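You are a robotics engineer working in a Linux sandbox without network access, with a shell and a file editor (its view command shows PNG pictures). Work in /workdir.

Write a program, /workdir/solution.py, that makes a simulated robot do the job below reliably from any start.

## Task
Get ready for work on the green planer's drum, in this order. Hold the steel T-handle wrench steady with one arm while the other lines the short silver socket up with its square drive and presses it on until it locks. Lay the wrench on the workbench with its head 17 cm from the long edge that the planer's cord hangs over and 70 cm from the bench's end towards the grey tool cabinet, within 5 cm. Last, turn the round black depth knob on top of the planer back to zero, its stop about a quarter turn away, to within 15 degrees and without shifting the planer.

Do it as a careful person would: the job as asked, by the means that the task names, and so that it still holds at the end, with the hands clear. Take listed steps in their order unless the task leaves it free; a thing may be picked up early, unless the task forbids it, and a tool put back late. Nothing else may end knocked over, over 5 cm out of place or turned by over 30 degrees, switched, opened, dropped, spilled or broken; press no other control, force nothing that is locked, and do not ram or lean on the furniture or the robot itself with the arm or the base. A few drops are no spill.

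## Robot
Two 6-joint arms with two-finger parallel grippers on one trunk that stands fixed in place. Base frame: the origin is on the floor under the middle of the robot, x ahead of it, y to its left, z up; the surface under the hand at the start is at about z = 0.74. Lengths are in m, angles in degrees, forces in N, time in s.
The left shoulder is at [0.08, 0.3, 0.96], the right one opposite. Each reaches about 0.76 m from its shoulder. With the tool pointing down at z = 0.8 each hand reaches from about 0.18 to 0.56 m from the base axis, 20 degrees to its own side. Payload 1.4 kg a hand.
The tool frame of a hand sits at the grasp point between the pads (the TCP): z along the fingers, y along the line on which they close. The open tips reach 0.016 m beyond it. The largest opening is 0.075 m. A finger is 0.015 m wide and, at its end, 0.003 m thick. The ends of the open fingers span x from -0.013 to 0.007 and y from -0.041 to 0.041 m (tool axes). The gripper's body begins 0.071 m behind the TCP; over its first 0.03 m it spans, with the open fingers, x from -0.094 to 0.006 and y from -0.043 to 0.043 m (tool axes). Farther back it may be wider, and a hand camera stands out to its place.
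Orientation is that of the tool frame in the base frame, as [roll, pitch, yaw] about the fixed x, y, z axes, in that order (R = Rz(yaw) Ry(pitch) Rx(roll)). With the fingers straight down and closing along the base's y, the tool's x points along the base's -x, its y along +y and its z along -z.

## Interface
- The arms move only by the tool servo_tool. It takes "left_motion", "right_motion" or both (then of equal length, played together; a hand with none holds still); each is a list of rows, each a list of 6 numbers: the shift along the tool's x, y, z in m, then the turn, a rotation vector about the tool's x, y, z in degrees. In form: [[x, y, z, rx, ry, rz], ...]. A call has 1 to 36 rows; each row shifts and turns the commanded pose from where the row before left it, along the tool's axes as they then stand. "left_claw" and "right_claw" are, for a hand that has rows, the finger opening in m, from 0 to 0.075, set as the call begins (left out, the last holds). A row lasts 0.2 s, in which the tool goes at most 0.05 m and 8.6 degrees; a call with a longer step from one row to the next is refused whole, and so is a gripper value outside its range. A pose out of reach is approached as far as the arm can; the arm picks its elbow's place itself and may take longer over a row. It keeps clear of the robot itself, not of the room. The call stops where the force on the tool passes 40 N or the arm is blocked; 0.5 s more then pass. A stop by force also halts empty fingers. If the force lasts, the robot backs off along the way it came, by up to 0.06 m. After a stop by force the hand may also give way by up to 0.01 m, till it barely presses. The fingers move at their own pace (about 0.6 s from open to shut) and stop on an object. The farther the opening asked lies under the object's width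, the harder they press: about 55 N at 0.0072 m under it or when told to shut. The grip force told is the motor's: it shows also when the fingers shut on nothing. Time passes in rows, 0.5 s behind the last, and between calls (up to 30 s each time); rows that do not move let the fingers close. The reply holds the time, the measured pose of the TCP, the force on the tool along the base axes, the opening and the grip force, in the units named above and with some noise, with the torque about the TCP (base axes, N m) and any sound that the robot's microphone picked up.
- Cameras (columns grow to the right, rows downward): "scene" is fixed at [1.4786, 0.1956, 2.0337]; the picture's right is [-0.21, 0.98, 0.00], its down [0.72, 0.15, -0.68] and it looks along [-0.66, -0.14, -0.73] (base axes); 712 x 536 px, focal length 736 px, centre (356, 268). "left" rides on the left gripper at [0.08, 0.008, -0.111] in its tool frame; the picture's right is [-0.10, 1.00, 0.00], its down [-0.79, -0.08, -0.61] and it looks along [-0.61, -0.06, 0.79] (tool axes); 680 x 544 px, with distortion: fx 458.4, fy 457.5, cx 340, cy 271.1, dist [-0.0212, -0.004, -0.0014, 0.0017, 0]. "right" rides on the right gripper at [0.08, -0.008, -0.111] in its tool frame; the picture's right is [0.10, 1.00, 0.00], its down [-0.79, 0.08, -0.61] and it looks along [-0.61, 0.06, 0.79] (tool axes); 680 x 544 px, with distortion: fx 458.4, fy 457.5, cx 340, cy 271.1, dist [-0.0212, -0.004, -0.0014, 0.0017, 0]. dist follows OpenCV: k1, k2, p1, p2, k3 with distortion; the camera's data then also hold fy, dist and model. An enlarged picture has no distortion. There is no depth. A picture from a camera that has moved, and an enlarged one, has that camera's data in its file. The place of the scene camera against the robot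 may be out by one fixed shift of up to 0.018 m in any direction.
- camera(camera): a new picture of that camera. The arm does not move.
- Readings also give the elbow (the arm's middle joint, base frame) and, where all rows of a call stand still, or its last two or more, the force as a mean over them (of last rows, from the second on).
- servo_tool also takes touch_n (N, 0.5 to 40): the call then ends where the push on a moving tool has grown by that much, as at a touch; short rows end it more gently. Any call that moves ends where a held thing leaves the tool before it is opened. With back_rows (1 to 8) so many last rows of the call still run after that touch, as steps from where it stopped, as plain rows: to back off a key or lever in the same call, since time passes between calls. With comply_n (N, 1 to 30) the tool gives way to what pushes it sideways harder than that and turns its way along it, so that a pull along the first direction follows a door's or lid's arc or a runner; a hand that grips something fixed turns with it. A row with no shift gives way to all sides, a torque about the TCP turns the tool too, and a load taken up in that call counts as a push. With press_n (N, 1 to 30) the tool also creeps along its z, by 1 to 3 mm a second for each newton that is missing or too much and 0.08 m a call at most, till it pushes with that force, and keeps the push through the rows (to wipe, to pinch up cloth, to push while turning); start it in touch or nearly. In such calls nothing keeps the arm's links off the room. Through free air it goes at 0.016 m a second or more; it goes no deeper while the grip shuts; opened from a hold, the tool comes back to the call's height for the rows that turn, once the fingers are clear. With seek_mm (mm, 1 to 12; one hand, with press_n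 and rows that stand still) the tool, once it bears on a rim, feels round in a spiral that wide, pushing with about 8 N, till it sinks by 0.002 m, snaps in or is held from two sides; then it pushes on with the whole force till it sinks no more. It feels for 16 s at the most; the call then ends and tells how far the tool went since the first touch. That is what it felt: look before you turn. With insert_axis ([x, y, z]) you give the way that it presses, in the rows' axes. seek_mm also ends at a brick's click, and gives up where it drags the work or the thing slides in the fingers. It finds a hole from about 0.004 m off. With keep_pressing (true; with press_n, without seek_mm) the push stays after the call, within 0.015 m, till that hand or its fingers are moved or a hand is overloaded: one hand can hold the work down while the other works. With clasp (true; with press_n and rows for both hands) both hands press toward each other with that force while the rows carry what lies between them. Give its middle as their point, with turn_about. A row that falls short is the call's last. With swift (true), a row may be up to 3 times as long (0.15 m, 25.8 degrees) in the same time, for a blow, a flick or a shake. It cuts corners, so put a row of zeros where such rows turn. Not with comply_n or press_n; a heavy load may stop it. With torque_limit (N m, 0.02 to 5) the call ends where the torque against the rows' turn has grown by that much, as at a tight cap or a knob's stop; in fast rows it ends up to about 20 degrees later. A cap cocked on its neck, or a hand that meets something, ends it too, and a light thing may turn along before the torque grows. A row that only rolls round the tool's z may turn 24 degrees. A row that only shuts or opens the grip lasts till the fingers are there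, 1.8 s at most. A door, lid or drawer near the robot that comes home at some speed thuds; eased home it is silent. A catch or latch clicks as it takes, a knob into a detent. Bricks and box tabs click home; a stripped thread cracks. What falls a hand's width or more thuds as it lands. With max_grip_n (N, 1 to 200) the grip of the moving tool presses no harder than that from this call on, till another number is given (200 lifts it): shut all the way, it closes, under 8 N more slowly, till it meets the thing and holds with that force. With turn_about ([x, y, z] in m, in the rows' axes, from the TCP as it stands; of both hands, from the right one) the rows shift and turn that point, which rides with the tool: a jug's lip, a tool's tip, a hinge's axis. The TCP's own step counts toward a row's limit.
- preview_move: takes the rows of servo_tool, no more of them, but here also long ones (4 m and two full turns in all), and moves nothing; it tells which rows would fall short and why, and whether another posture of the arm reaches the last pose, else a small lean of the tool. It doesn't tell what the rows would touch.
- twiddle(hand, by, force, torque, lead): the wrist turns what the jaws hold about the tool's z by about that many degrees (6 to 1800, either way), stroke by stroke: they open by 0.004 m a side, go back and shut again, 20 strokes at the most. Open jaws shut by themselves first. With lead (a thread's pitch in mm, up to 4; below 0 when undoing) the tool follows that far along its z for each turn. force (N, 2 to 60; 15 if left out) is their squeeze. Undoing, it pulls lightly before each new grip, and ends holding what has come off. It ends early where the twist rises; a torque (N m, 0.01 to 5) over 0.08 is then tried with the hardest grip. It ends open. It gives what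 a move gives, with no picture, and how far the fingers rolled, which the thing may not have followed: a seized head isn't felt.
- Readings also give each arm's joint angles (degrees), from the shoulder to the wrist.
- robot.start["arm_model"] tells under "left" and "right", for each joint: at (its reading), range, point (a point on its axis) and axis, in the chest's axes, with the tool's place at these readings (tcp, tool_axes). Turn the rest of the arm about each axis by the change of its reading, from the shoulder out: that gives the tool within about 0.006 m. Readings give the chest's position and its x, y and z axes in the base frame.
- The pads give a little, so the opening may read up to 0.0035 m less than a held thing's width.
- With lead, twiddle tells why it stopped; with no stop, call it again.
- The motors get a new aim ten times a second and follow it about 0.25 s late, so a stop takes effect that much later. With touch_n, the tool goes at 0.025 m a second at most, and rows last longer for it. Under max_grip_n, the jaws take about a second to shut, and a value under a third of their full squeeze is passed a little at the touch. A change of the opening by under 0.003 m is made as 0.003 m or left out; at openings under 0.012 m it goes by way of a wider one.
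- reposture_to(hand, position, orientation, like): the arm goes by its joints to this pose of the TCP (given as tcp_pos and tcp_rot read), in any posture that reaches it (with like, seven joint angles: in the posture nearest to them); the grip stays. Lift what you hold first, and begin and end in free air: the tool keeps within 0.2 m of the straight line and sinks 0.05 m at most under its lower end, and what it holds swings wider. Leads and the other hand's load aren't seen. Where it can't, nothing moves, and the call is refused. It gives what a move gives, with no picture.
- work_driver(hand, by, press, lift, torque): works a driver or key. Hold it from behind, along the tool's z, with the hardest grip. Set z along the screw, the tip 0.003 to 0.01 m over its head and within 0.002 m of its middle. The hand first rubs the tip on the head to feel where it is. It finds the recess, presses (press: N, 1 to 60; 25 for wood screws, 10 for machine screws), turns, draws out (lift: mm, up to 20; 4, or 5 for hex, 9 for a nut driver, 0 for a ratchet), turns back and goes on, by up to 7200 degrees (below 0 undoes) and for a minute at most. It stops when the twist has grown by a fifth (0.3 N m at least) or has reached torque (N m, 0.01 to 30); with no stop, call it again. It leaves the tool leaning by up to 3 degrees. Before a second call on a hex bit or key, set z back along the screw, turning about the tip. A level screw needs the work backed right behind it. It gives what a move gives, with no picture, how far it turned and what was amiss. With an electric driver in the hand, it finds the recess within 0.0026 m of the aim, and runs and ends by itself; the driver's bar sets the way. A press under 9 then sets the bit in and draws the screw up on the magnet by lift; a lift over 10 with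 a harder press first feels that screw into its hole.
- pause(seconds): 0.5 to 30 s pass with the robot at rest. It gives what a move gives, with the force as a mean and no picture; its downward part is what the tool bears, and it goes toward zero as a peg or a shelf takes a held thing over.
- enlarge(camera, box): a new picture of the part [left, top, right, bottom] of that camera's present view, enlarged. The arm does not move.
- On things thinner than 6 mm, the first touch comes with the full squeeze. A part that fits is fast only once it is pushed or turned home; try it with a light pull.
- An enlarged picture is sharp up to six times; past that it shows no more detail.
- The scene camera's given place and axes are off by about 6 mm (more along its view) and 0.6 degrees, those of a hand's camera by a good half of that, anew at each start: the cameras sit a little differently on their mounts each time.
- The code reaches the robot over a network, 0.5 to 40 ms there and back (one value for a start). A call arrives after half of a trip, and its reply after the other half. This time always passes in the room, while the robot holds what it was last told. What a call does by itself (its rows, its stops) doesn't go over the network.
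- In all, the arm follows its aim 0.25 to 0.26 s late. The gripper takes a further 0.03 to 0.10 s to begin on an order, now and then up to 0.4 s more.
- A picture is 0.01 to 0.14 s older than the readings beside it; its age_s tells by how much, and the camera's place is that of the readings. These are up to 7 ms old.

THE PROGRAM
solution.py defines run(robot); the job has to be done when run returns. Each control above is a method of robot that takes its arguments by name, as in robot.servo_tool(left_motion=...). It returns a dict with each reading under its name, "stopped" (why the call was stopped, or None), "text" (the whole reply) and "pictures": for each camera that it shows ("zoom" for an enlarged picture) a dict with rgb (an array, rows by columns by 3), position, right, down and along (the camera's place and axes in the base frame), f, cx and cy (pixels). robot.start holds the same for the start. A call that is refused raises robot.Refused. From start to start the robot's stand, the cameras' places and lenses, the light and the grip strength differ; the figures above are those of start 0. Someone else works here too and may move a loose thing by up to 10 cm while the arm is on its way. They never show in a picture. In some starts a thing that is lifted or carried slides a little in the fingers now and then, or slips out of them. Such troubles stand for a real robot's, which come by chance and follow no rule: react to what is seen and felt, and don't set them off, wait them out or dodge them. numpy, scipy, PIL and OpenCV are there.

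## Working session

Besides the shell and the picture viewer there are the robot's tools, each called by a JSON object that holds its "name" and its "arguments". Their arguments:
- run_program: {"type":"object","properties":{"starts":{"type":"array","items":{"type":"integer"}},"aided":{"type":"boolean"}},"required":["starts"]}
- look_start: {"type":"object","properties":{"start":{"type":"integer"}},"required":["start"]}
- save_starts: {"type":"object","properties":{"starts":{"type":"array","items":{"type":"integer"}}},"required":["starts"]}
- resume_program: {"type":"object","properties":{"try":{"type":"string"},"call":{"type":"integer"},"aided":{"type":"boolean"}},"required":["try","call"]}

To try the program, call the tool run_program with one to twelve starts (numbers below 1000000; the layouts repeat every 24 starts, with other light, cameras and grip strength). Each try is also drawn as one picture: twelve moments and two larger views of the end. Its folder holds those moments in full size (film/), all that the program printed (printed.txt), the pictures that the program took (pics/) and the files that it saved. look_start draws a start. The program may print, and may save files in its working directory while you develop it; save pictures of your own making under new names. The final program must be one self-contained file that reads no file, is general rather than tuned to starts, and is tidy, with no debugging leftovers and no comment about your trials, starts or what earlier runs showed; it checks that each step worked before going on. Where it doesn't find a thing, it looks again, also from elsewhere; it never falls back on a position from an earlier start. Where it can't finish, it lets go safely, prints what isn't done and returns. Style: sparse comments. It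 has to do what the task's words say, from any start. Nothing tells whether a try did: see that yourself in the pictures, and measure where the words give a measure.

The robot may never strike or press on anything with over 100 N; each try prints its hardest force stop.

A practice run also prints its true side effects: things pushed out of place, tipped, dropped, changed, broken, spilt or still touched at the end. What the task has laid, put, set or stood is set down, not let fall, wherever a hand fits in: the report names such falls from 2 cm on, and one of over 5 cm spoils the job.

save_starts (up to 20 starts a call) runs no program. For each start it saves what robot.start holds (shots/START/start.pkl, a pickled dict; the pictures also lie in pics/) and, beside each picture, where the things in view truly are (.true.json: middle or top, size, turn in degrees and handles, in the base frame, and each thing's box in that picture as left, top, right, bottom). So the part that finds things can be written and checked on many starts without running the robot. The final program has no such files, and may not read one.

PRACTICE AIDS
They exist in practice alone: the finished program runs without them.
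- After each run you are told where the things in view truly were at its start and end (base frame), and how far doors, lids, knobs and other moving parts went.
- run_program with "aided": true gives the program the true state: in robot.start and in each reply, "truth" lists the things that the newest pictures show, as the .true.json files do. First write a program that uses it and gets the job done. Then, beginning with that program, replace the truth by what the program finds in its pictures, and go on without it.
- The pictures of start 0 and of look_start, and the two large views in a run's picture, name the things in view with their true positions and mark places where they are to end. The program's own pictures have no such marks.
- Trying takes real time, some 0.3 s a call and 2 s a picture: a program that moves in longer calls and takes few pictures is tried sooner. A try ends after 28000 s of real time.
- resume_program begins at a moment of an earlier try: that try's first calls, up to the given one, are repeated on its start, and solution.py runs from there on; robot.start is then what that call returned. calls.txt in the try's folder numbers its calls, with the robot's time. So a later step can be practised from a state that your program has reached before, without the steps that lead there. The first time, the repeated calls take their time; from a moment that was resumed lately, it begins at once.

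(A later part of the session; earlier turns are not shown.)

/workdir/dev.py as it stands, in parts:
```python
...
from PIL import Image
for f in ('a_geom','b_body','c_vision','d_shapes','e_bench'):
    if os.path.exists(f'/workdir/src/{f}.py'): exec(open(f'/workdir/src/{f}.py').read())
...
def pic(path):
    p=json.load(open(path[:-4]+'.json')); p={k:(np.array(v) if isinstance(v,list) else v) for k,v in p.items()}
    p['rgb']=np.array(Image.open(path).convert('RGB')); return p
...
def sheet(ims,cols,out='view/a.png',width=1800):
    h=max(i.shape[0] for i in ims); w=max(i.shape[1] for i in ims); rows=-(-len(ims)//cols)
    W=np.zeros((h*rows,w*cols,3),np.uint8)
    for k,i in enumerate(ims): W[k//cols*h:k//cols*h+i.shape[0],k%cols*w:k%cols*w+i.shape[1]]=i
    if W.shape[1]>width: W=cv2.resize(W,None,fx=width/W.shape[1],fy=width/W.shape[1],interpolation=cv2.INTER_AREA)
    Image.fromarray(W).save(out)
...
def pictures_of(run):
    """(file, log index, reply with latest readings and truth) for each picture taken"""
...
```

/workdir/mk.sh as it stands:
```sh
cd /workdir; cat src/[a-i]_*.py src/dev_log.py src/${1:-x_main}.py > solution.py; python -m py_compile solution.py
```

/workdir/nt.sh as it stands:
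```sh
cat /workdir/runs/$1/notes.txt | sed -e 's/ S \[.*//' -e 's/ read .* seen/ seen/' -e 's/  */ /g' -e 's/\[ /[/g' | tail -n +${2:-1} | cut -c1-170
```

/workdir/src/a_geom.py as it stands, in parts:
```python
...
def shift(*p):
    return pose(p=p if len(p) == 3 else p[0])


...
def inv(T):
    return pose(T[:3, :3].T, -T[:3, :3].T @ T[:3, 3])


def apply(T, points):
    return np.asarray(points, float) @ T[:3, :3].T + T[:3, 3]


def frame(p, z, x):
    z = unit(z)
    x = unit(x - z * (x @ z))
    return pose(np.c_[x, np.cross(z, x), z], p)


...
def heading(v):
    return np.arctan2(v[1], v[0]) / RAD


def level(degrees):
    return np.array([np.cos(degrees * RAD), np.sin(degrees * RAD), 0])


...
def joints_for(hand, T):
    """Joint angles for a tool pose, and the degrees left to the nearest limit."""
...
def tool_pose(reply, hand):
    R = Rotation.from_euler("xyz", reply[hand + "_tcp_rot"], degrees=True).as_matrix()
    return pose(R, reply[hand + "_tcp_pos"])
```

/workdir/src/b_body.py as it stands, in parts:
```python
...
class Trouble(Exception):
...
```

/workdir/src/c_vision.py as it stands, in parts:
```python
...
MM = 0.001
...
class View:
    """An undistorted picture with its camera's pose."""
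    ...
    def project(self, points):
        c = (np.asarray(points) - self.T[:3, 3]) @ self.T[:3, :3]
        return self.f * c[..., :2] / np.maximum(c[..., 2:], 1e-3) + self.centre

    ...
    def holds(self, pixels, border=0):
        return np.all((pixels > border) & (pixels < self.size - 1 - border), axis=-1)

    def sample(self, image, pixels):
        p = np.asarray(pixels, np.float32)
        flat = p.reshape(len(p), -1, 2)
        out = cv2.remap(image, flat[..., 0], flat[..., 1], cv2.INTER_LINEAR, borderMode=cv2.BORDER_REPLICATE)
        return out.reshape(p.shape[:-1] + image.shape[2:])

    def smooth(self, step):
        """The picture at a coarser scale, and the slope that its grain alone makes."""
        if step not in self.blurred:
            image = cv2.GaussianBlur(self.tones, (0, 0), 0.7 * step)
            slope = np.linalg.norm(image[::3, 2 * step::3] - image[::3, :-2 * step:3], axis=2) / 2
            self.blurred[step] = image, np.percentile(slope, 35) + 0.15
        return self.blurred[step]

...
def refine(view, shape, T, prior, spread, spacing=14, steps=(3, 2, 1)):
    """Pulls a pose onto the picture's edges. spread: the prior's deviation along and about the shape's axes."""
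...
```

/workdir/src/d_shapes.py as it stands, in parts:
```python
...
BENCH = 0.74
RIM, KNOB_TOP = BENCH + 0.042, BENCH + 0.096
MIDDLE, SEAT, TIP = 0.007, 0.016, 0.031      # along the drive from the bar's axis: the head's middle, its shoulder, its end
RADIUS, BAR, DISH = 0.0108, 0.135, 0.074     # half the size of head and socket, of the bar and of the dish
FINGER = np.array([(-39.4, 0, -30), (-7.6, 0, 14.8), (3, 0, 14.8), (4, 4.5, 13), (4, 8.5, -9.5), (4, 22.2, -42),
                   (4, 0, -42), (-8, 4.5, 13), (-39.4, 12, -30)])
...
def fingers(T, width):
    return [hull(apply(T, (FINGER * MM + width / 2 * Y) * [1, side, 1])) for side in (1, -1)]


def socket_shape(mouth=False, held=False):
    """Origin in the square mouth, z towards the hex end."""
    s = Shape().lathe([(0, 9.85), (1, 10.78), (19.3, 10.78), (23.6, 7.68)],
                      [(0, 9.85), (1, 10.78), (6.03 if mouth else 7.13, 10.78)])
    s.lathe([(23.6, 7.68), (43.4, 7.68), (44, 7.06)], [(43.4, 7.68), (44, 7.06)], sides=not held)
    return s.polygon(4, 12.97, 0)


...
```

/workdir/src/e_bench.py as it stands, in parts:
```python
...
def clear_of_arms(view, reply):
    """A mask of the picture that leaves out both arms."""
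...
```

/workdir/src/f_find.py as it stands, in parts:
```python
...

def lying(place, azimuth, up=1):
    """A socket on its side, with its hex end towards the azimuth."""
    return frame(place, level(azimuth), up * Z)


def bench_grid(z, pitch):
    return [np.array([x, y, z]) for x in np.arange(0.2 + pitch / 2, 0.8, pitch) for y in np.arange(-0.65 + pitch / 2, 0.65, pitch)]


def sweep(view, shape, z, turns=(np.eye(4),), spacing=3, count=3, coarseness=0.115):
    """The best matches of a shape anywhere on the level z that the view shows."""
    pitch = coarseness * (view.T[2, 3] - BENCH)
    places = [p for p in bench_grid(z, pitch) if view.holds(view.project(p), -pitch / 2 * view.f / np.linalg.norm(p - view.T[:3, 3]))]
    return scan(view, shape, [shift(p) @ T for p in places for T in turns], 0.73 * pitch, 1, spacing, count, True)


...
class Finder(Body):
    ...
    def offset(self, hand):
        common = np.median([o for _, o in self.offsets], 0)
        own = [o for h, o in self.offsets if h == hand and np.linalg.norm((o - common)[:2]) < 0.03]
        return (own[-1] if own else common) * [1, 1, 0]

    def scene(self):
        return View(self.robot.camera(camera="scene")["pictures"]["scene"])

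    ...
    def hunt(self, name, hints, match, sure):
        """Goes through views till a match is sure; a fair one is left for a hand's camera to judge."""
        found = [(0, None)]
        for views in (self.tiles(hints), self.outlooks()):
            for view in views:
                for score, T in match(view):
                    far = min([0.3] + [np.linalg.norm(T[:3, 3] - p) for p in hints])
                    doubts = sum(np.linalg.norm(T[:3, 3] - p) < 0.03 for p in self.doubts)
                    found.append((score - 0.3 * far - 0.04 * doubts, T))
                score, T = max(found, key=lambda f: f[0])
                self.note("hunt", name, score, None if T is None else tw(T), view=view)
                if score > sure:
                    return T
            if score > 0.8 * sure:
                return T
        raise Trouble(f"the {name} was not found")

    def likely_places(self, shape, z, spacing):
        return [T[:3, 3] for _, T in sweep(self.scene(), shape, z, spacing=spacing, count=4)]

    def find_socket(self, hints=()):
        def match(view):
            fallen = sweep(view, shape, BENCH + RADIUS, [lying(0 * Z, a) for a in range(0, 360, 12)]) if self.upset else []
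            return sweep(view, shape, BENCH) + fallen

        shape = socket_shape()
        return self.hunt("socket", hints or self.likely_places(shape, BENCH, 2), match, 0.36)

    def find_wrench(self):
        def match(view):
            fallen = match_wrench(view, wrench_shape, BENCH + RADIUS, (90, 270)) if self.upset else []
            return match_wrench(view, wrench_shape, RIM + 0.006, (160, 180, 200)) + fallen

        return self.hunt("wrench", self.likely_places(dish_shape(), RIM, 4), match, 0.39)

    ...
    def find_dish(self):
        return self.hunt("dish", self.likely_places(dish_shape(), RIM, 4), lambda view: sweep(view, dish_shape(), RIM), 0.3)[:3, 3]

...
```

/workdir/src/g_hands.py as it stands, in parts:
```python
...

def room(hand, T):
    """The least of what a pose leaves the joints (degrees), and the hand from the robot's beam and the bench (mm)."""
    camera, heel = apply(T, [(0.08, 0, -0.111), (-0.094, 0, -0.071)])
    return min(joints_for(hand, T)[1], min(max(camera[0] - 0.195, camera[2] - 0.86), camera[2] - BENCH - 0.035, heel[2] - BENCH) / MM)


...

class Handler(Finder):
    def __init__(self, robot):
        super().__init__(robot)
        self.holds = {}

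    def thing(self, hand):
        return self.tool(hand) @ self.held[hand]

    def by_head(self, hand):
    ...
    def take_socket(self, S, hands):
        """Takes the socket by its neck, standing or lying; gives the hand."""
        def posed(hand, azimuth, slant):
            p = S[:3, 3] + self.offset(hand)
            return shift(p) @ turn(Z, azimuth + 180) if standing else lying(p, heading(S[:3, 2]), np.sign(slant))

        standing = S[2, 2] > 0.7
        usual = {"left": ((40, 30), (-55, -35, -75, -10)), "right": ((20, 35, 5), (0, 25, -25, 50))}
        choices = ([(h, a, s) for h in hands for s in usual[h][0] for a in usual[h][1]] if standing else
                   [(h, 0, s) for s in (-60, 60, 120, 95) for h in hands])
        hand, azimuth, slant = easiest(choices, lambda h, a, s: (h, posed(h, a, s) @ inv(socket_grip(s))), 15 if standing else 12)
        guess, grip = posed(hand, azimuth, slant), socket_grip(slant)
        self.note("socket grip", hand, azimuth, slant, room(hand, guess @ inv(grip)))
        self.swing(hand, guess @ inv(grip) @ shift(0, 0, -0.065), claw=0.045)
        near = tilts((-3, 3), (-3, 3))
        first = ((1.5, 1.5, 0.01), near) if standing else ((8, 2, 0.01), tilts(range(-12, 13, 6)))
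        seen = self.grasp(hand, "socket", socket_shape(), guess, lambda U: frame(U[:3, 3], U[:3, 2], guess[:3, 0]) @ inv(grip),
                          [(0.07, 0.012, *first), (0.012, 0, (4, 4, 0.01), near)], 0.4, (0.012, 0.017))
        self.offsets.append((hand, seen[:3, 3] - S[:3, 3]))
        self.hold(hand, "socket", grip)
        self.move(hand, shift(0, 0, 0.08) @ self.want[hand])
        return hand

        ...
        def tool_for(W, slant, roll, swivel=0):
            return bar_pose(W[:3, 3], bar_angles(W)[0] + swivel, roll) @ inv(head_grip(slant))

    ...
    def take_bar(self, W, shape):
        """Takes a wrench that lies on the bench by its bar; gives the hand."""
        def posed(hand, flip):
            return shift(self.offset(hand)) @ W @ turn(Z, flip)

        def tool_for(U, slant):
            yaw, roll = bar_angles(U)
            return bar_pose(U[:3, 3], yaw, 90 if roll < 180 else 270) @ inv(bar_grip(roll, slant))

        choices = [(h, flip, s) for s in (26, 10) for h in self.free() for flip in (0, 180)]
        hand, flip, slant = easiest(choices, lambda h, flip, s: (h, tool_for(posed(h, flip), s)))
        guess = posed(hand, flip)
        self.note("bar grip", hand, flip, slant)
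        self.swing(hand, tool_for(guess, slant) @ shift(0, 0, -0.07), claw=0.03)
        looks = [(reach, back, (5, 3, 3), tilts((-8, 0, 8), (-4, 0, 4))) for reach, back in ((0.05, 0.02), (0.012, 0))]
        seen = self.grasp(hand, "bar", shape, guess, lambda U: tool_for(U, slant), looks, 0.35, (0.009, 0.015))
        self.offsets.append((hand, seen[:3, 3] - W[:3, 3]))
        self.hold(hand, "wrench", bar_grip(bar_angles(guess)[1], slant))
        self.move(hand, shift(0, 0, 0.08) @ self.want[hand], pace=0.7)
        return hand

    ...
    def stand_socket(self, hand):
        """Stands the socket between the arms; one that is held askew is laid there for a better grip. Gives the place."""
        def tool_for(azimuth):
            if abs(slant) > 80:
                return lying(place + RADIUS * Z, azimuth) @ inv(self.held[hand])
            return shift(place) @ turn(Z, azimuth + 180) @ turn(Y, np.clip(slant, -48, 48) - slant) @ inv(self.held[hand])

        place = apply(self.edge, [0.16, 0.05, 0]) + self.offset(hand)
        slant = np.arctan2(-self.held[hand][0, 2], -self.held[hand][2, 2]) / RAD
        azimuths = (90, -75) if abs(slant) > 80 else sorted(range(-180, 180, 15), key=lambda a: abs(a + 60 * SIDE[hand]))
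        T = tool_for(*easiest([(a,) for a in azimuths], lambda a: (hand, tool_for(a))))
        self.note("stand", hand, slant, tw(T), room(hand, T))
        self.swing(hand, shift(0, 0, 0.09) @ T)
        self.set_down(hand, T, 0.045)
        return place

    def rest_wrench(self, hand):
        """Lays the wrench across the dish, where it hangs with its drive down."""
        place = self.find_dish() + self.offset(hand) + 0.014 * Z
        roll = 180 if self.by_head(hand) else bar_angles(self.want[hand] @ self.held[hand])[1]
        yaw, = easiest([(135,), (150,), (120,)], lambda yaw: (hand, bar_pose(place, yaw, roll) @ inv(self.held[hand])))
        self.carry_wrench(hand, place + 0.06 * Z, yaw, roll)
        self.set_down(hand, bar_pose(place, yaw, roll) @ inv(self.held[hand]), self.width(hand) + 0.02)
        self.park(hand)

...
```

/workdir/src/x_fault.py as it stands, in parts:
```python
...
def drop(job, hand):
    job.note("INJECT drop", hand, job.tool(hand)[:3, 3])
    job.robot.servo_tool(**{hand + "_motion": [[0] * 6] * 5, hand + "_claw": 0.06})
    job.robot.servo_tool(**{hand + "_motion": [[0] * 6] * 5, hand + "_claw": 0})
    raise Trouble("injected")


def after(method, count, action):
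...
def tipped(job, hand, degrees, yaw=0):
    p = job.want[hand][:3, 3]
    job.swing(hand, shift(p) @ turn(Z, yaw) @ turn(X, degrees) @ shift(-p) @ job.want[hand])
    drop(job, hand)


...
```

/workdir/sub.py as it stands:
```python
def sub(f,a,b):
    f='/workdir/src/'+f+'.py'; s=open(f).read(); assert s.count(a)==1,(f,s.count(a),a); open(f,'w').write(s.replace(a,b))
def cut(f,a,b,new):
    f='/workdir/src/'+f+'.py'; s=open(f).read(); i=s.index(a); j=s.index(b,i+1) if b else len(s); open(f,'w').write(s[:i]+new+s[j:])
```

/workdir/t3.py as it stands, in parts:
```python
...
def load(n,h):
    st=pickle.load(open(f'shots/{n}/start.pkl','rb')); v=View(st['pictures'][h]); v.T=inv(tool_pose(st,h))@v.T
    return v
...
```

View /workdir/view/a.png

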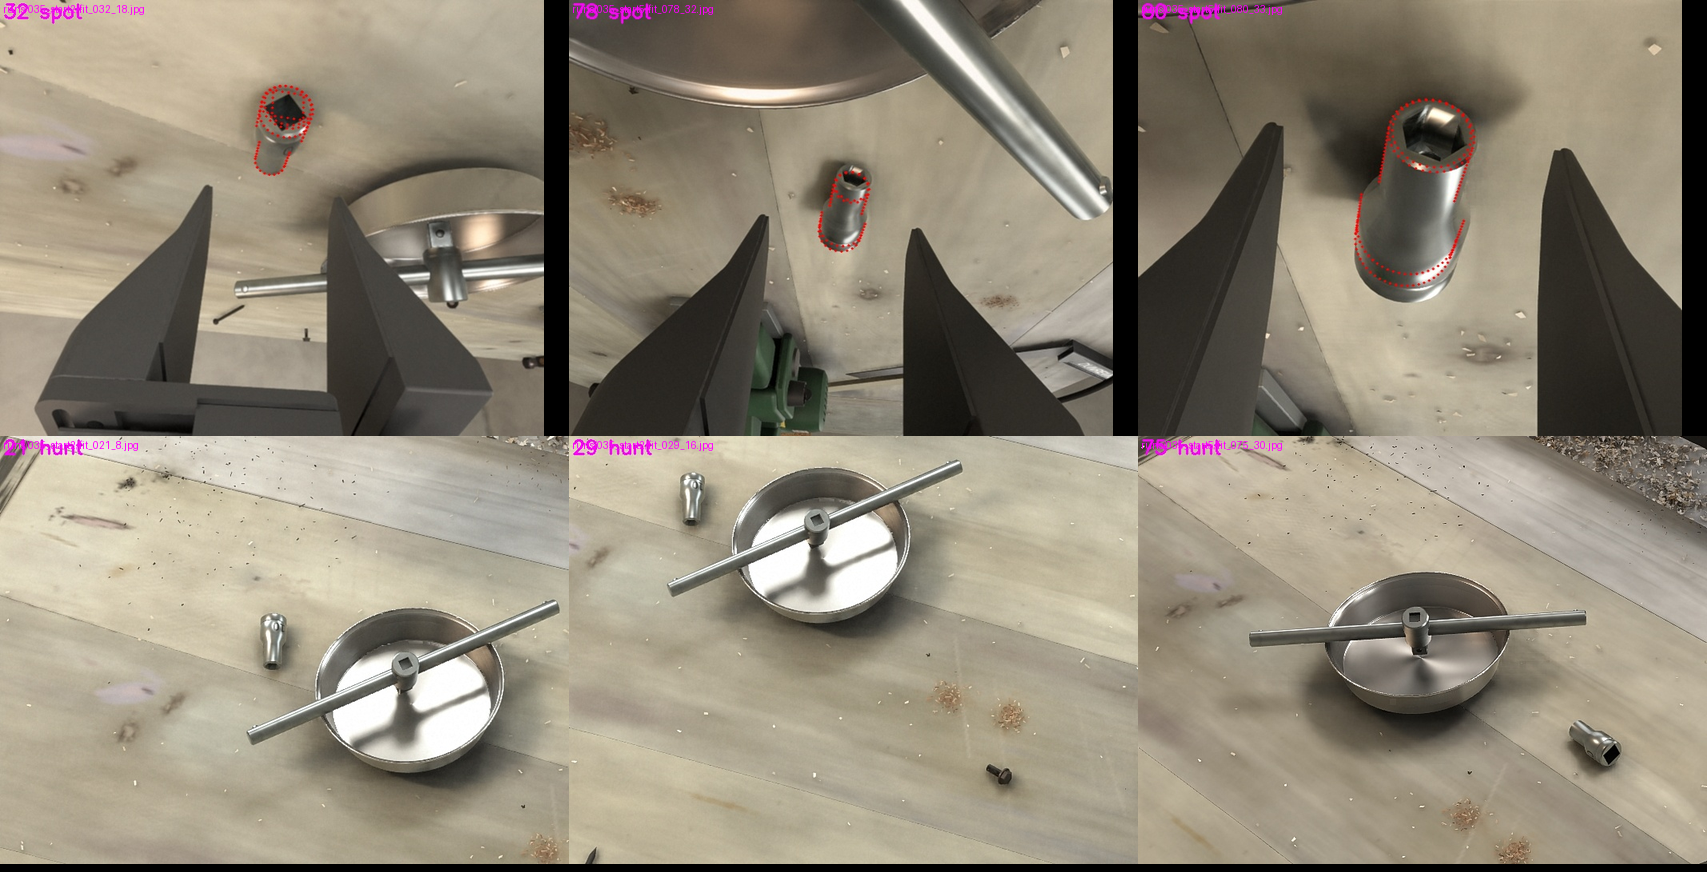

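```bash
cd /workdir && export OMP_NUM_THREADS=1 && python - <<'E'
exec(open('/workdir/sub.py').read())
cut('f_find','def lying(','def bench_grid','''def lying(place, azimuth, up=1):
    """A socket on its side, with its hex end towards the azimuth and down on the bench."""
    return frame(place, level(azimuth) - 0.125 * Z, up * Z)


''')
E
cat > v1.py <<'E'
exec(open('dev.py').read()); exec(open('src/f_find.py').read())
shape=socket_shape()
for run,lo,hi in (('035_start2',20,43),('035_start5',75,97)):
    for f,i,cam,st,tr in pictures_of(run):
        if not lo<=i<=hi: continue
        v=View(pic(f))
        if v.f<800 and cam=='scene': continue
        if cam!='scene':
            if v.f>480 or v.T[2,3]<1: continue
            v.covers+=fingers(tool_pose(st,cam),st[cam+'_grip_width'])
        c=np.array(tr['ten millimetre socket']['centre']); t=time.time()
        F=sweep(v,shape,BENCH+.013,[lying(0*Z,a) for a in range(0,360,12)])+sweep(v,shape,BENCH,count=1)
        out=''
        for s,T in F:
            r=refine(v,shape,T,T,[.003]*3+[5,2,.01],4,(2,1)).score
            out+=' %s%.2f/%.2f(%d)'%('*' if np.linalg.norm(apply(T,.018*Z)-c)<.045 else ' ',s,r,heading(T[:3,2]))
        print(run[4:],i,cam,'in' if v.holds(v.project(c)) else '--','%.1fs'%(time.time()-t),out)
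E
python v1.py
```

```text
start2 21 scene in 2.4s  *0.36/0.58(12) *0.35/0.59(24)  0.34/0.49(-59) *0.23/0.39(0)
start2 22 scene -- 2.1s   0.33/0.47(-96)  0.33/0.27(84)  0.32/0.36(96)  0.22/0.30(0)
start2 23 scene -- 1.5s   0.29/0.28(-48)  0.29/0.29(-48)  0.29/0.31(-48)  0.23/0.35(0)
start2 24 scene in 2.0s  *0.36/0.62(24) *0.34/0.62(12)  0.30/0.34(-59)  0.27/0.49(0)
start2 25 scene -- 1.8s   0.35/0.42(-59)  0.34/0.56(96)  0.33/0.39(108)  0.29/0.45(0)
start2 26 scene -- 1.9s   0.35/0.55(96)  0.33/0.42(108)  0.31/0.50(84)  0.30/0.46(0)
start2 27 scene -- 1.5s   0.31/0.39(-96)  0.31/0.45(-96)  0.31/0.36(-84)  0.30/0.45(0)
start2 28 scene -- 1.9s   0.29/0.34(-24)  0.24/0.38(-12)  0.24/0.44(84)  0.22/0.35(0)
start2 29 scene in 2.4s   0.37/0.50(-59) *0.36/0.58(12) *0.35/0.59(24) *0.27/0.42(0)
start2 41 scene in 2.5s  *0.35/0.57(12) *0.35/0.59(24)  0.34/0.25(-59) *0.25/0.40(0)
start2 42 scene -- 2.1s   0.34/0.41(-84)  0.33/0.37(96)  0.33/0.46(-96)  0.24/0.33(0)
start5 75 scene in 3.1s  *0.42/0.61(-96)  0.34/0.36(132)  0.32/0.34(-120)  0.26/0.43(0)
start5 89 scene in 3.1s  *0.42/0.61(-96)  0.34/0.31(132)  0.33/0.34(-120)  0.27/0.42(0)
start5 90 scene in 1.9s  *0.39/0.57(-96)  0.32/0.44(108)  0.31/0.48(72)  0.26/0.45(0)
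start5 91 scene in 2.6s  *0.41/0.62(-96)  0.32/0.43(119) *0.31/0.39(-84)  0.20/0.26(0)
start5 92 scene -- 2.1s   0.33/0.44(144)  0.32/0.23(144)  0.30/0.26(144)  0.20/0.35(0)
start5 93 scene -- 2.5s   0.30/0.34(-120)  0.29/0.50(48)  0.29/0.36(-131)  0.24/0.47(0)
start5 94 scene -- 1.7s   0.33/0.49(108)  0.28/0.47(96)  0.27/0.38(-59)  0.27/0.50(0)
start5 95 scene -- 2.4s   0.32/0.47(156)  0.32/0.46(156)  0.31/0.48(156)  0.20/0.36(0)
start5 96 scene -- 2.1s   0.36/0.45(96)  0.33/0.30(-72)  0.32/0.30(-72)  0.28/0.50(0)
```

```bash
cd /workdir && export OMP_NUM_THREADS=1 && cat > v2.py <<'E'
exec(open('dev.py').read()); exec(open('src/f_find.py').read())
ims=[]
for run,lo,hi in (('035_start2',20,43),('035_start5',74,97),('035_start3',50,66),('035_start4',70,90)):
    a=View(pic(f'runs/{run}/pics/000_scene.png')); log=pickle.load(open(f'runs/{run}/log.pkl','rb'))
    for f,i,cam,st,tr in pictures_of(run):
        v=View(pic(f))
        if not lo<=i<=hi or cam!='scene' or v.f>800: continue
        d=v.smooth(1)[0][...,0]-a.smooth(1)[0][...,0]
        d=cv2.GaussianBlur(abs(d-cv2.medianBlur(np.clip(d+128,0,255).astype(np.uint8),21)+128),(0,0),4)
        m=clear_of_arms(v,st)*clear_of_arms(a,log[0][2])
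        c=np.array(tr['ten millimetre socket']['centre']); p=v.project(c).astype(int)
        print(run,i,np.median(d),np.percentile(d[m>0],[90,97,99]),d[p[1]-8:p[1]+8,p[0]-8:p[0]+8].max())
        ims.append(np.dstack([np.clip(d*10,0,255),np.clip(d*m*10,0,255),v.rgb[...,1]*.5]).astype(np.uint8)); break
sheet(ims,2,width=1400)
E
python v2.py
```

```text
035_start2 20 1.1328814 [1.74 2.79 8.41] 21.463089
035_start5 74 0.8813549 [ 1.48  5.94 22.09] 40.25826
```

View /workdir/view/a.png

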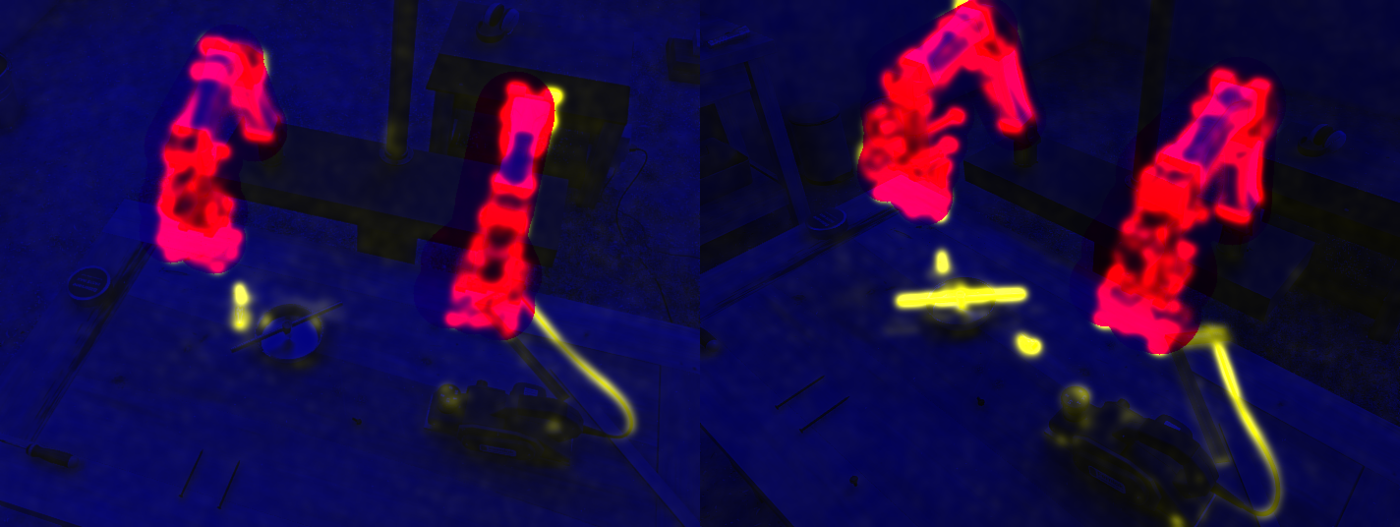

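```bash
cd /workdir && export OMP_NUM_THREADS=1 && python - <<'E'
exec(open('/workdir/sub.py').read())
cut('f_find','    def find_socket(','    def find_wrench(','''    def changes(self):
        """A map of the scene, from 0 to 1, of where things have come or gone since the start."""
        change = (self.scene().tones - self.views["scene"].tones)[..., 0]
        change = abs(cv2.GaussianBlur(change, (0, 0), 1) - cv2.GaussianBlur(change, (0, 0), 10))
        return np.minimum(cv2.dilate(cv2.GaussianBlur(change, (0, 0), 4), np.ones((9, 9))) / 10, 1)

    def find_socket(self, hints=()):
        """After a trouble it may also lie on its side, where the scene has changed."""
        def fallen(view):
            for score, S in sweep(view, shape, BENCH + LYING, [lying(0 * Z, a) for a in range(0, 360, 12)], count=6):
                fit = refine(view, shape, S, S, [0.003] * 3 + [5, 2, 0.01], 4, (2, 1))
                changed = view.sample(changes, self.views["scene"].project(apply(S, [0.02 * Z])))[0, 0]
                yield (score + fit.score) / 2 - 0.18 + 0.13 * changed, S

        shape = socket_shape()
        if not self.upset:
            return self.hunt("socket", hints or self.likely_places(shape, BENCH, 2), lambda view: sweep(view, shape, BENCH), 0.36)
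        changes = self.changes()
        return self.hunt("socket", hints, lambda view: sweep(view, shape, BENCH) + list(fallen(view)), 0.39)

''')
sub('f_find','''                    far = min([0.3] + [np.linalg.norm(T[:3, 3] - p) for p in hints])
''','''                    far = min((np.linalg.norm(T[:3, 3] - p) for p in hints), default=0)
''')
sub('f_find','''                    found.append((score - 0.3 * far - 0.04 * doubts, T))
''','''                    if (inv(self.edge) @ T)[0, 3] > 0:
                        found.append((score - 0.3 * min(far, 0.3) - 0.04 * doubts, T))
''')
sub('d_shapes','RADIUS, BAR, DISH = 0.0108, 0.135, 0.074     # half the size of head and socket, of the bar and of the dish\n','RADIUS, BAR, DISH = 0.0108, 0.135, 0.074     # half the size of the head, of the bar and of the dish\nLYING = 0.013                                # the height of a lying socket\'s mouth\n')
sub('g_hands','place + RADIUS * Z','place + LYING * Z')
cut('g_hands','def room(','class Handler','''def room(hand, T, dish=None):
    """The least of what a pose leaves the joints (degrees), and the hand from the robot's beam, bench and dish (mm)."""
    camera, heel = apply(T, [(0.08, 0, -0.111), (-0.094, 0, -0.071)])
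    gaps = [max(camera[0] - 0.195, camera[2] - 0.86)]
    for p, size in ((camera, 0.035), (heel, 0)):
        gaps.append(p[2] - BENCH - size)
        if dish is not None:
            gaps.append(max(np.linalg.norm((p - dish)[:2]) - BAR, p[2] - RIM - 0.012) - size)
    return min(joints_for(hand, T)[1], min(gaps) / MM)


def easiest(choices, goals, dish=None):
    """The first choice that leaves enough room, else the one that leaves most. goals gives its hand and tool poses."""
    def least_room(choice):
        hand, *poses = goals(*choice)
        return min(15, *(room(hand, U, dish) for T in poses for U in (T, shift(0, 0, 0.07) @ T)))

    best = max(choices, key=least_room)
    if least_room(best) < 0:
        raise Trouble("no grip is in reach")
    return best


''')
sub('g_hands',', 15 if standing else 12)',', self.dish)')
sub('g_hands','lambda a: (hand, tool_for(a))))','lambda a: (hand, tool_for(a)), self.dish))')
sub('g_hands','lambda h, flip, s: (h, tool_for(posed(h, flip), s)))','lambda h, flip, s: (h, tool_for(posed(h, flip), s)), self.dish)')
sub('g_hands','''        place = self.find_dish() + self.offset(hand) + 0.014 * Z
''','''        self.dish = self.find_dish()
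        place = self.dish + self.offset(hand) + 0.014 * Z
''')
sub('g_hands','''        self.holds = {}
''','''        self.holds, self.dish = {}, None
''')
sub('g_hands','''        standing = S[2, 2] > 0.7
''','''        standing = S[2, 2] > 0.7
        if not standing:
            self.dish = self.find_dish()
''')
sub('g_hands','''lambda h, flip, s: (h, tool_for(posed(h, flip), s)), self.dish)''','''lambda h, flip, s: (h, tool_for(posed(h, flip), s)))''')
sub('f_find','''changed = view.sample(changes, self.views["scene"].project(apply(S, [0.02 * Z])))[0, 0]''','''changed = view.sample(changes, self.views["scene"].project(apply(S, [0.02 * Z])))[0]''')
E
cat > faults.txt <<'E'
["after('take_socket', 1, lambda j, o: drop(j, 'right'))",
 "after('align', 1, lambda j, o: drop(j, 'left'))",
 "after('take_socket', 2, lambda j, o: tipped(j, 'left', 30, 40))",
 "after('take_socket', 1, lambda j, o: tipped(j, 'right', 35))"]
E
rm -f fault_count.txt; sh mk.sh x_fault; sh nt.sh 035_start3 | sed -n '/INJECT/,/fitted/p' | cut -c1-110 | grep -v -e steer -e seen
```

```text
 50 109.3 INJECT drop right [0.462 0.034 0.96 ]
 52 109.3 TROUBLE pressing the socket on injected
 54 118.6 carry margin 17.38
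 55 120.3 CHECKPOINT wrench
 58 124.4 peek (-4 -34 38) 0.30 0.43 0 0 W [7.3 -1.5 0.1 2.6 1. -6.9]
 60 127.2 peek (-18 -48 34) 0.29 0.28 0.52 0.37 W [6.6 -1.5 0.4 2.5 0.9 -7. ]
 62 130.4 peek (10 -22 34) 0.33 0.72 0 0 W [-0.1 -1. 3.8 2.4 -0.7 -6.7]
 62 130.4 peeked off 27.17 roll -51.65 link [-5.9 -9.8 -2.8 4.6 2.3 6.5]
 64 134.1 peek (0 -28 40) 0.34 0.46 0 0 W [2.8 1.3 -1.5 -3. 0.2 -2.5]
 66 137.1 peek (10 -46 34) 0.37 0.44 0.64 0.40 W [4.5 1.3 -2.3 -2.9 0.8 -2.8]
 68 140.2 peek (-18 -22 34) 0.35 0.23 0.26 0.20 W [4.3 1.4 -2.2 -2.9 0.7 -2.8]
 70 143.2 peek (0 -28 40) 0.36 0.21 0 0 W [3.2 1.4 -1.6 -3. 0.3 -2.5]
 75 153.8 hunt dish 0.51 [543.8 -158.7 782. 0. 0. 0. ]
 75 153.8 carry margin 18.97
 86 180.1 down [0.558 -0.149 0.791] -0.00656
 90 190.8 stand left 38.95 [407.3 55.2 780.4 72.1 124.9 -25.5] 41.40
 96 205.2 down [0.411 0.045 0.744] -0.004336
102 215.4 hunt socket 0.54 [411.2 44.3 740. 0. 0. 0. ]
102 215.4 socket grip left -55 40 40.08
104 222.5 spot left 0.52 [-2.7 0.9 0.9 1.6 -1.2 0. ]
106 225.9 spot left 0.46 [2.3 0.6 0.4 -0.4 -2.9 0. ]
108 230.0 socket width 0.0146 [1.7 -0.6 0. 0.2 0.3 -0. ]
109 232.3 CHECKPOINT socket
112 236.5 hunt wrench 0.61 [543.5 -159.6 788. 47.2 170.3 14.9]
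114 250.7 spot right 0.56 [-0.1 4.5 -3.8 -5.6 -2. -0.4]
116 255.8 spot right 0.56 [0.4 -3.1 0.2 -0.4 -0.2 -0.1]
118 260.0 wrench width 0.0208 [0.2 -0.3 0.2 0. -0.1 0. ]
119 262.6 carry margin 17.01
120 269.2 CHECKPOINT wrench
125 280.2 peek (-4 -34 38) 0.55 0.75 0.97 0.52 W [0.6 -0.3 -0.1 0.2 -1.7 0.4]
125 280.2 peeked off 0.92 roll -26.41 link [-4.8 -1.5 -3.6 6.3 -0.3 -0.4]
127 284.4 sight 0.48 0.53 0.67 W [-5.6 -9.2 0.1 -5.8 2.7 3. ]
130 289.4 sight 0.56 0.60 0.64 W [1.3 -0.1 0.2 -0.1 -0.4 0.4]
132 292.0 sight 0.56 0.60 0.62 W [-0. -0.5 0.2 0. 0.1 -0.1]
134 302.4 caught (-1 -1) [-1.374 1.338 -18.18 1.731 -1.124 -0.921]
138 310.2 CHECKPOINT fitted
```

{"name": "run_program", "arguments": {"starts": [2,5,6,7], "aided": true}}

```text
start 2: the program ran to its end; ended at 380 s after 174 calls; force stops 0; side effects: none; picture: runs/036_start2/film.png
truly, at the start (base frame, m): sliding t-handle middle [0.493, -0.107, 0.781], turned -45.0 degrees; workbench middle top [0.5, 0.08, 0.74], turned -90.0 degrees; planer depth knob middle [0.583, 0.272, 0.814], turned to 90.0 degrees (shut 0.0, open 240.0); ten millimetre socket middle [0.42, -0.25, 0.762], turned -90.0 degrees; try square middle [0.331, 0.434, 0.744], turned 48.0 degrees; planer front shoe middle [0.583, 0.278, 0.744], slid to 0.0007 (shut 0.0, open 0.002); t-handle bar middle [0.493, -0.104, 0.788], slid to -0.0 (shut 0.115, open -0.111); electric planer middle [0.575, 0.408, 0.813], turned -89.0 degrees; steel parts dish middle [0.5, -0.1, 0.761], turned -90.0 degrees; wax tin lid middle [0.5, -0.6, 0.767], turned -90.0 degrees; wax tin middle [0.5, -0.6, 0.755], turned -90.0 degrees; clamp bolt middle [0.648, 0.099, 0.745], turned -64.0 degrees
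truly, at the end (base frame, m): sliding t-handle middle [0.493, -0.107, 0.781], turned -45.0 degrees; workbench middle top [0.5, 0.08, 0.74], turned -90.0 degrees; planer depth knob middle [0.583, 0.272, 0.814], turned to 89.8 degrees (shut 0.0, open 240.0); try square middle [0.333, 0.436, 0.744], turned 48.0 degrees; ten millimetre socket middle [0.408, -0.124, 0.75], turned 164.0 degrees; t-handle bar middle [0.493, -0.104, 0.788], slid to -0.0 (shut 0.115, open -0.111); electric planer middle [0.576, 0.409, 0.813], turned -90.0 degrees; planer front shoe middle [0.583, 0.278, 0.744], slid to 0.0007 (shut 0.0, open 0.002); steel parts dish middle [0.5, -0.1, 0.761], turned -90.0 degrees; wax tin lid middle [0.5, -0.6, 0.767], turned -90.0 degrees; wax tin middle [0.5, -0.6, 0.755], turned -90.0 degrees; clamp bolt middle [0.648, 0.099, 0.745], turned -64.0 degrees
truly, parts that move: planer depth knob turns from 0 (shut) to 240 (open) degrees: 90 at the start, 89.8 to 90 on the way, 89.8 at the end; planer front shoe slides from 0 (shut) to 2 (open) mm: 0.7 at the start, 0.7 to 0.7 on the way, 0.7 at the end; t-handle bar slides from 115 (shut) to -111 (open) mm: -0 at the start, -0 to -0 on the way, -0 at the end; planer trigger slides from 0 (shut) to 7 (open) mm: -0 at the start, -0 to -0 on the way, -0 at the end
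FAULT after('take_socket', 1, lambda j, o: tipped(j, 'right', 35))
While pressing the socket on: injected
While pressing the socket on: no grip is in reach
While pressing the socket on: the hand's camera does not see what it is to take
While pressing the socket on: no grip is in reach
While pressing the socket on: the hand's camera does not see what it is to take
While pressing the socket on: the hand's camera does not see what it is to take
While pressing the socket on: no grip is in reach
While pressing the socket on: no grip is in reach
Not done: pressing the socket on; laying the wrench in its place; turning the depth knob to zero

start 5: the program ran to its end; ended at 289 s after 142 calls; force stops 0; side effects: none; picture: runs/036_start5/film.png
truly, at the start (base frame, m): sliding t-handle middle [0.493, -0.107, 0.781], turned -45.0 degrees; workbench middle top [0.5, 0.08, 0.74], turned -90.0 degrees; planer depth knob middle [0.583, 0.272, 0.814], turned to 90.0 degrees (shut 0.0, open 240.0); ten millimetre socket middle [0.42, -0.25, 0.762], turned -90.0 degrees; try square middle [0.331, 0.434, 0.744], turned 48.0 degrees; planer front shoe middle [0.583, 0.278, 0.744], slid to 0.0007 (shut 0.0, open 0.002); electric planer middle [0.575, 0.408, 0.813], turned -89.0 degrees; t-handle bar middle [0.493, -0.104, 0.788], slid to -0.0 (shut 0.115, open -0.111); steel parts dish middle [0.5, -0.1, 0.761], turned -90.0 degrees; wax tin lid middle [0.5, -0.6, 0.767], turned -90.0 degrees; wax tin middle [0.5, -0.6, 0.755], turned -90.0 degrees; clamp bolt middle [0.648, 0.099, 0.745], turned -64.0 degrees
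truly, at the end (base frame, m): sliding t-handle middle [0.493, -0.107, 0.781], turned -45.0 degrees; workbench middle top [0.5, 0.08, 0.74], turned -90.0 degrees; planer depth knob middle [0.583, 0.272, 0.814], turned to 89.9 degrees (shut 0.0, open 240.0); try square middle [0.333, 0.435, 0.744], turned 48.0 degrees; t-handle bar middle [0.493, -0.104, 0.788], slid to -0.0 (shut 0.115, open -0.111); electric planer middle [0.575, 0.408, 0.813], turned -89.0 degrees; planer front shoe middle [0.583, 0.278, 0.744], slid to 0.0007 (shut 0.0, open 0.002); steel parts dish middle [0.5, -0.1, 0.761], turned -90.0 degrees; ten millimetre socket middle [0.386, 0.014, 0.75], turned 43.0 degrees; wax tin lid middle [0.5, -0.6, 0.767], turned -90.0 degrees; wax tin middle [0.5, -0.6, 0.755], turned -90.0 degrees; clamp bolt middle [0.648, 0.099, 0.745], turned -64.0 degrees
truly, parts that move: planer depth knob turns from 0 (shut) to 240 (open) degrees: 90 at the start, 89.9 to 90 on the way, 89.9 at the end; planer front shoe slides from 0 (shut) to 2 (open) mm: 0.7 at the start, 0.7 to 0.7 on the way, 0.7 at the end; t-handle bar slides from 115 (shut) to -111 (open) mm: -0 at the start, -0 to -0 on the way, -0 at the end
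FAULT after('take_socket', 2, lambda j, o: tipped(j, 'left', 30, 40))
While pressing the socket on: injected
While pressing the socket on: the hand's camera does not see what it is to take
While pressing the socket on: the hand's camera does not see what it is to take
While pressing the socket on: the hand's camera does not see what it is to take
While pressing the socket on: the hand's camera does not see what it is to take
While pressing the socket on: the hand's camera does not see what it is to take
While pressing the socket on: the hand's camera does not see what it is to take
While pressing the socket on: the hand's camera does not see what it is to take
Not done: pressing the socket on; laying the wrench in its place; turning the depth knob to zero

start 6: the program ran to its end; ended at 316 s after 170 calls; force stops 3, the hardest at 40 N; side effects: none; picture: runs/036_start6/film.png
truly, at the start (base frame, m): sliding t-handle middle [0.543, -0.157, 0.781], turned -45.0 degrees; workbench middle top [0.55, 0.03, 0.74], turned -90.0 degrees; planer depth knob middle [0.633, 0.222, 0.814], turned to 90.0 degrees (shut 0.0, open 240.0); ten millimetre socket middle [0.47, -0.3, 0.762], turned -90.0 degrees; try square middle [0.381, 0.384, 0.744], turned 48.0 degrees; t-handle bar middle [0.543, -0.154, 0.788], slid to -0.0 (shut 0.115, open -0.111); steel parts dish middle [0.55, -0.15, 0.761], turned -90.0 degrees; electric planer middle [0.624, 0.358, 0.813], turned -89.0 degrees; planer front shoe middle [0.633, 0.228, 0.744], slid to 0.0007 (shut 0.0, open 0.002); wax tin lid middle [0.55, -0.65, 0.767], turned -90.0 degrees; wax tin middle [0.55, -0.65, 0.755], turned -90.0 degrees; clamp bolt middle [0.698, 0.049, 0.745], turned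 -64.0 degrees
truly, at the end (base frame, m): sliding t-handle middle [0.543, -0.157, 0.781], turned -45.0 degrees; workbench middle top [0.55, 0.03, 0.74], turned -90.0 degrees; planer depth knob middle [0.634, 0.222, 0.814], turned to 89.8 degrees (shut 0.0, open 240.0); ten millimetre socket middle [0.444, -0.326, 0.75], turned -55.0 degrees; try square middle [0.391, 0.388, 0.744], turned 38.0 degrees; t-handle bar middle [0.543, -0.154, 0.788], slid to -0.0 (shut 0.115, open -0.111); planer trigger middle [0.63, 0.367, 0.842], slid to -0.0 (shut 0.0, open 0.007); steel parts dish middle [0.55, -0.15, 0.761], turned -90.0 degrees; electric planer middle [0.624, 0.358, 0.813], turned -89.0 degrees; planer front shoe middle [0.633, 0.227, 0.744], slid to 0.0007 (shut 0.0, open 0.002); wax tin lid middle [0.55, -0.65, 0.767], turned -90.0 degrees; wax tin middle [0.55, -0.65, 0.755], turned -90.0 degrees
truly, parts that move: planer depth knob turns from 0 (shut) to 240 (open) degrees: 90 at the start, 89.8 to 90 on the way, 89.8 at the end; t-handle bar slides from 115 (shut) to -111 (open) mm: -0 at the start, -0 to -0 on the way, -0 at the end; planer front shoe slides from 0 (shut) to 2 (open) mm: 0.7 at the start, 0.7 to 0.7 on the way, 0.7 at the end; planer drum turns from 0 (shut) to 360 (open) degrees: 1.5 at the start, 1.5 to 2.4 on the way, 2.4 at the end; planer trigger slides from 0 (shut) to 7 (open) mm: -0 at the start, -0 to -0 on the way, -0 at the end
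FAULT after('take_socket', 1, lambda j, o: drop(j, 'right'))
While pressing the socket on: injected
While pressing the socket on: a move was stopped: stopped in row 1 (right hand): the force on the tool passed its limit at 40 N (the readings are from after the stop); the commanded pose is now the measured one
While pressing the socket on: a move was stopped: stopped in row 1 (right hand): the force on the tool passed its limit at 40 N (the readings are from after the stop); the commanded pose is now the measured one
While pressing the socket on: the hand's camera does not see what it is to take
While pressing the socket on: a move was stopped: stopped in row 1 (right hand): the force on the tool passed its limit at 40 N (the readings are from after the stop); the commanded pose is now the measured one
While pressing the socket on: the hand's camera does not see what it is to take
While pressing the socket on: no grip is in reach
While pressing the socket on: the hand's camera does not see what it is to take
Not done: pressing the socket on; laying the wrench in its place; turning the depth knob to zero

start 7: the program ran to its end; ended at 443 s after 206 calls; force stops 0; side effects: none; picture: runs/036_start7/film.png
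truly, at the start (base frame, m): sliding t-handle middle [0.543, -0.107, 0.781], turned -45.0 degrees; workbench middle top [0.55, 0.08, 0.74], turned -90.0 degrees; planer depth knob middle [0.631, 0.272, 0.814], turned to 90.0 degrees (shut 0.0, open 240.0); ten millimetre socket middle [0.47, -0.25, 0.762], turned -90.0 degrees; try square middle [0.381, 0.434, 0.744], turned 48.0 degrees; t-handle bar middle [0.543, -0.104, 0.788], slid to -0.0 (shut 0.115, open -0.111); planer front shoe middle [0.631, 0.278, 0.744], slid to 0.0007 (shut 0.0, open 0.002); electric planer middle [0.625, 0.409, 0.813], turned -90.0 degrees; steel parts dish middle [0.55, -0.1, 0.761], turned -90.0 degrees; wax tin lid middle [0.55, -0.6, 0.767], turned -90.0 degrees; wax tin middle [0.55, -0.6, 0.755], turned -90.0 degrees; clamp bolt middle [0.698, 0.099, 0.745], turned -64.0 degrees
truly, at the end (base frame, m): sliding t-handle middle [0.55, -0.1, 0.781], turned -35.0 degrees; workbench middle top [0.55, 0.08, 0.74], turned -90.0 degrees; planer depth knob middle [0.631, 0.272, 0.814], turned to 89.8 degrees (shut 0.0, open 240.0); try square middle [0.383, 0.436, 0.744], turned 48.0 degrees; t-handle bar middle [0.549, -0.097, 0.788], slid to 0.0004 (shut 0.115, open -0.111); electric planer middle [0.625, 0.409, 0.813], turned -90.0 degrees; ten millimetre socket middle [0.419, 0.039, 0.75], turned 179.0 degrees; planer front shoe middle [0.631, 0.278, 0.744], slid to 0.0007 (shut 0.0, open 0.002); steel parts dish middle [0.55, -0.1, 0.761], turned -90.0 degrees; wax tin lid middle [0.55, -0.6, 0.767], turned -90.0 degrees; wax tin middle [0.55, -0.6, 0.755], turned -90.0 degrees; clamp bolt middle [0.698, 0.099, 0.745], turned -64.0 degrees
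truly, parts that move: planer depth knob turns from 0 (shut) to 240 (open) degrees: 90 at the start, 89.8 to 90 on the way, 89.8 at the end; t-handle bar slides from 115 (shut) to -111 (open) mm: -0 at the start, -0 to 0.5 on the way, 0.4 at the end; planer front shoe slides from 0 (shut) to 2 (open) mm: 0.7 at the start, 0.7 to 0.7 on the way, 0.7 at the end
FAULT after('align', 1, lambda j, o: drop(j, 'left'))
While pressing the socket on: injected
While pressing the socket on: the hand's camera does not see what it is to take
While pressing the socket on: the hand's camera does not see what it is to take
While pressing the socket on: no grip is in reach
While pressing the socket on: no grip is in reach
While pressing the socket on: no grip is in reach
While pressing the socket on: no grip is in reach
While pressing the socket on: no grip is in reach
Not done: pressing the socket on; laying the wrench in its place; turning the depth knob to zero
```

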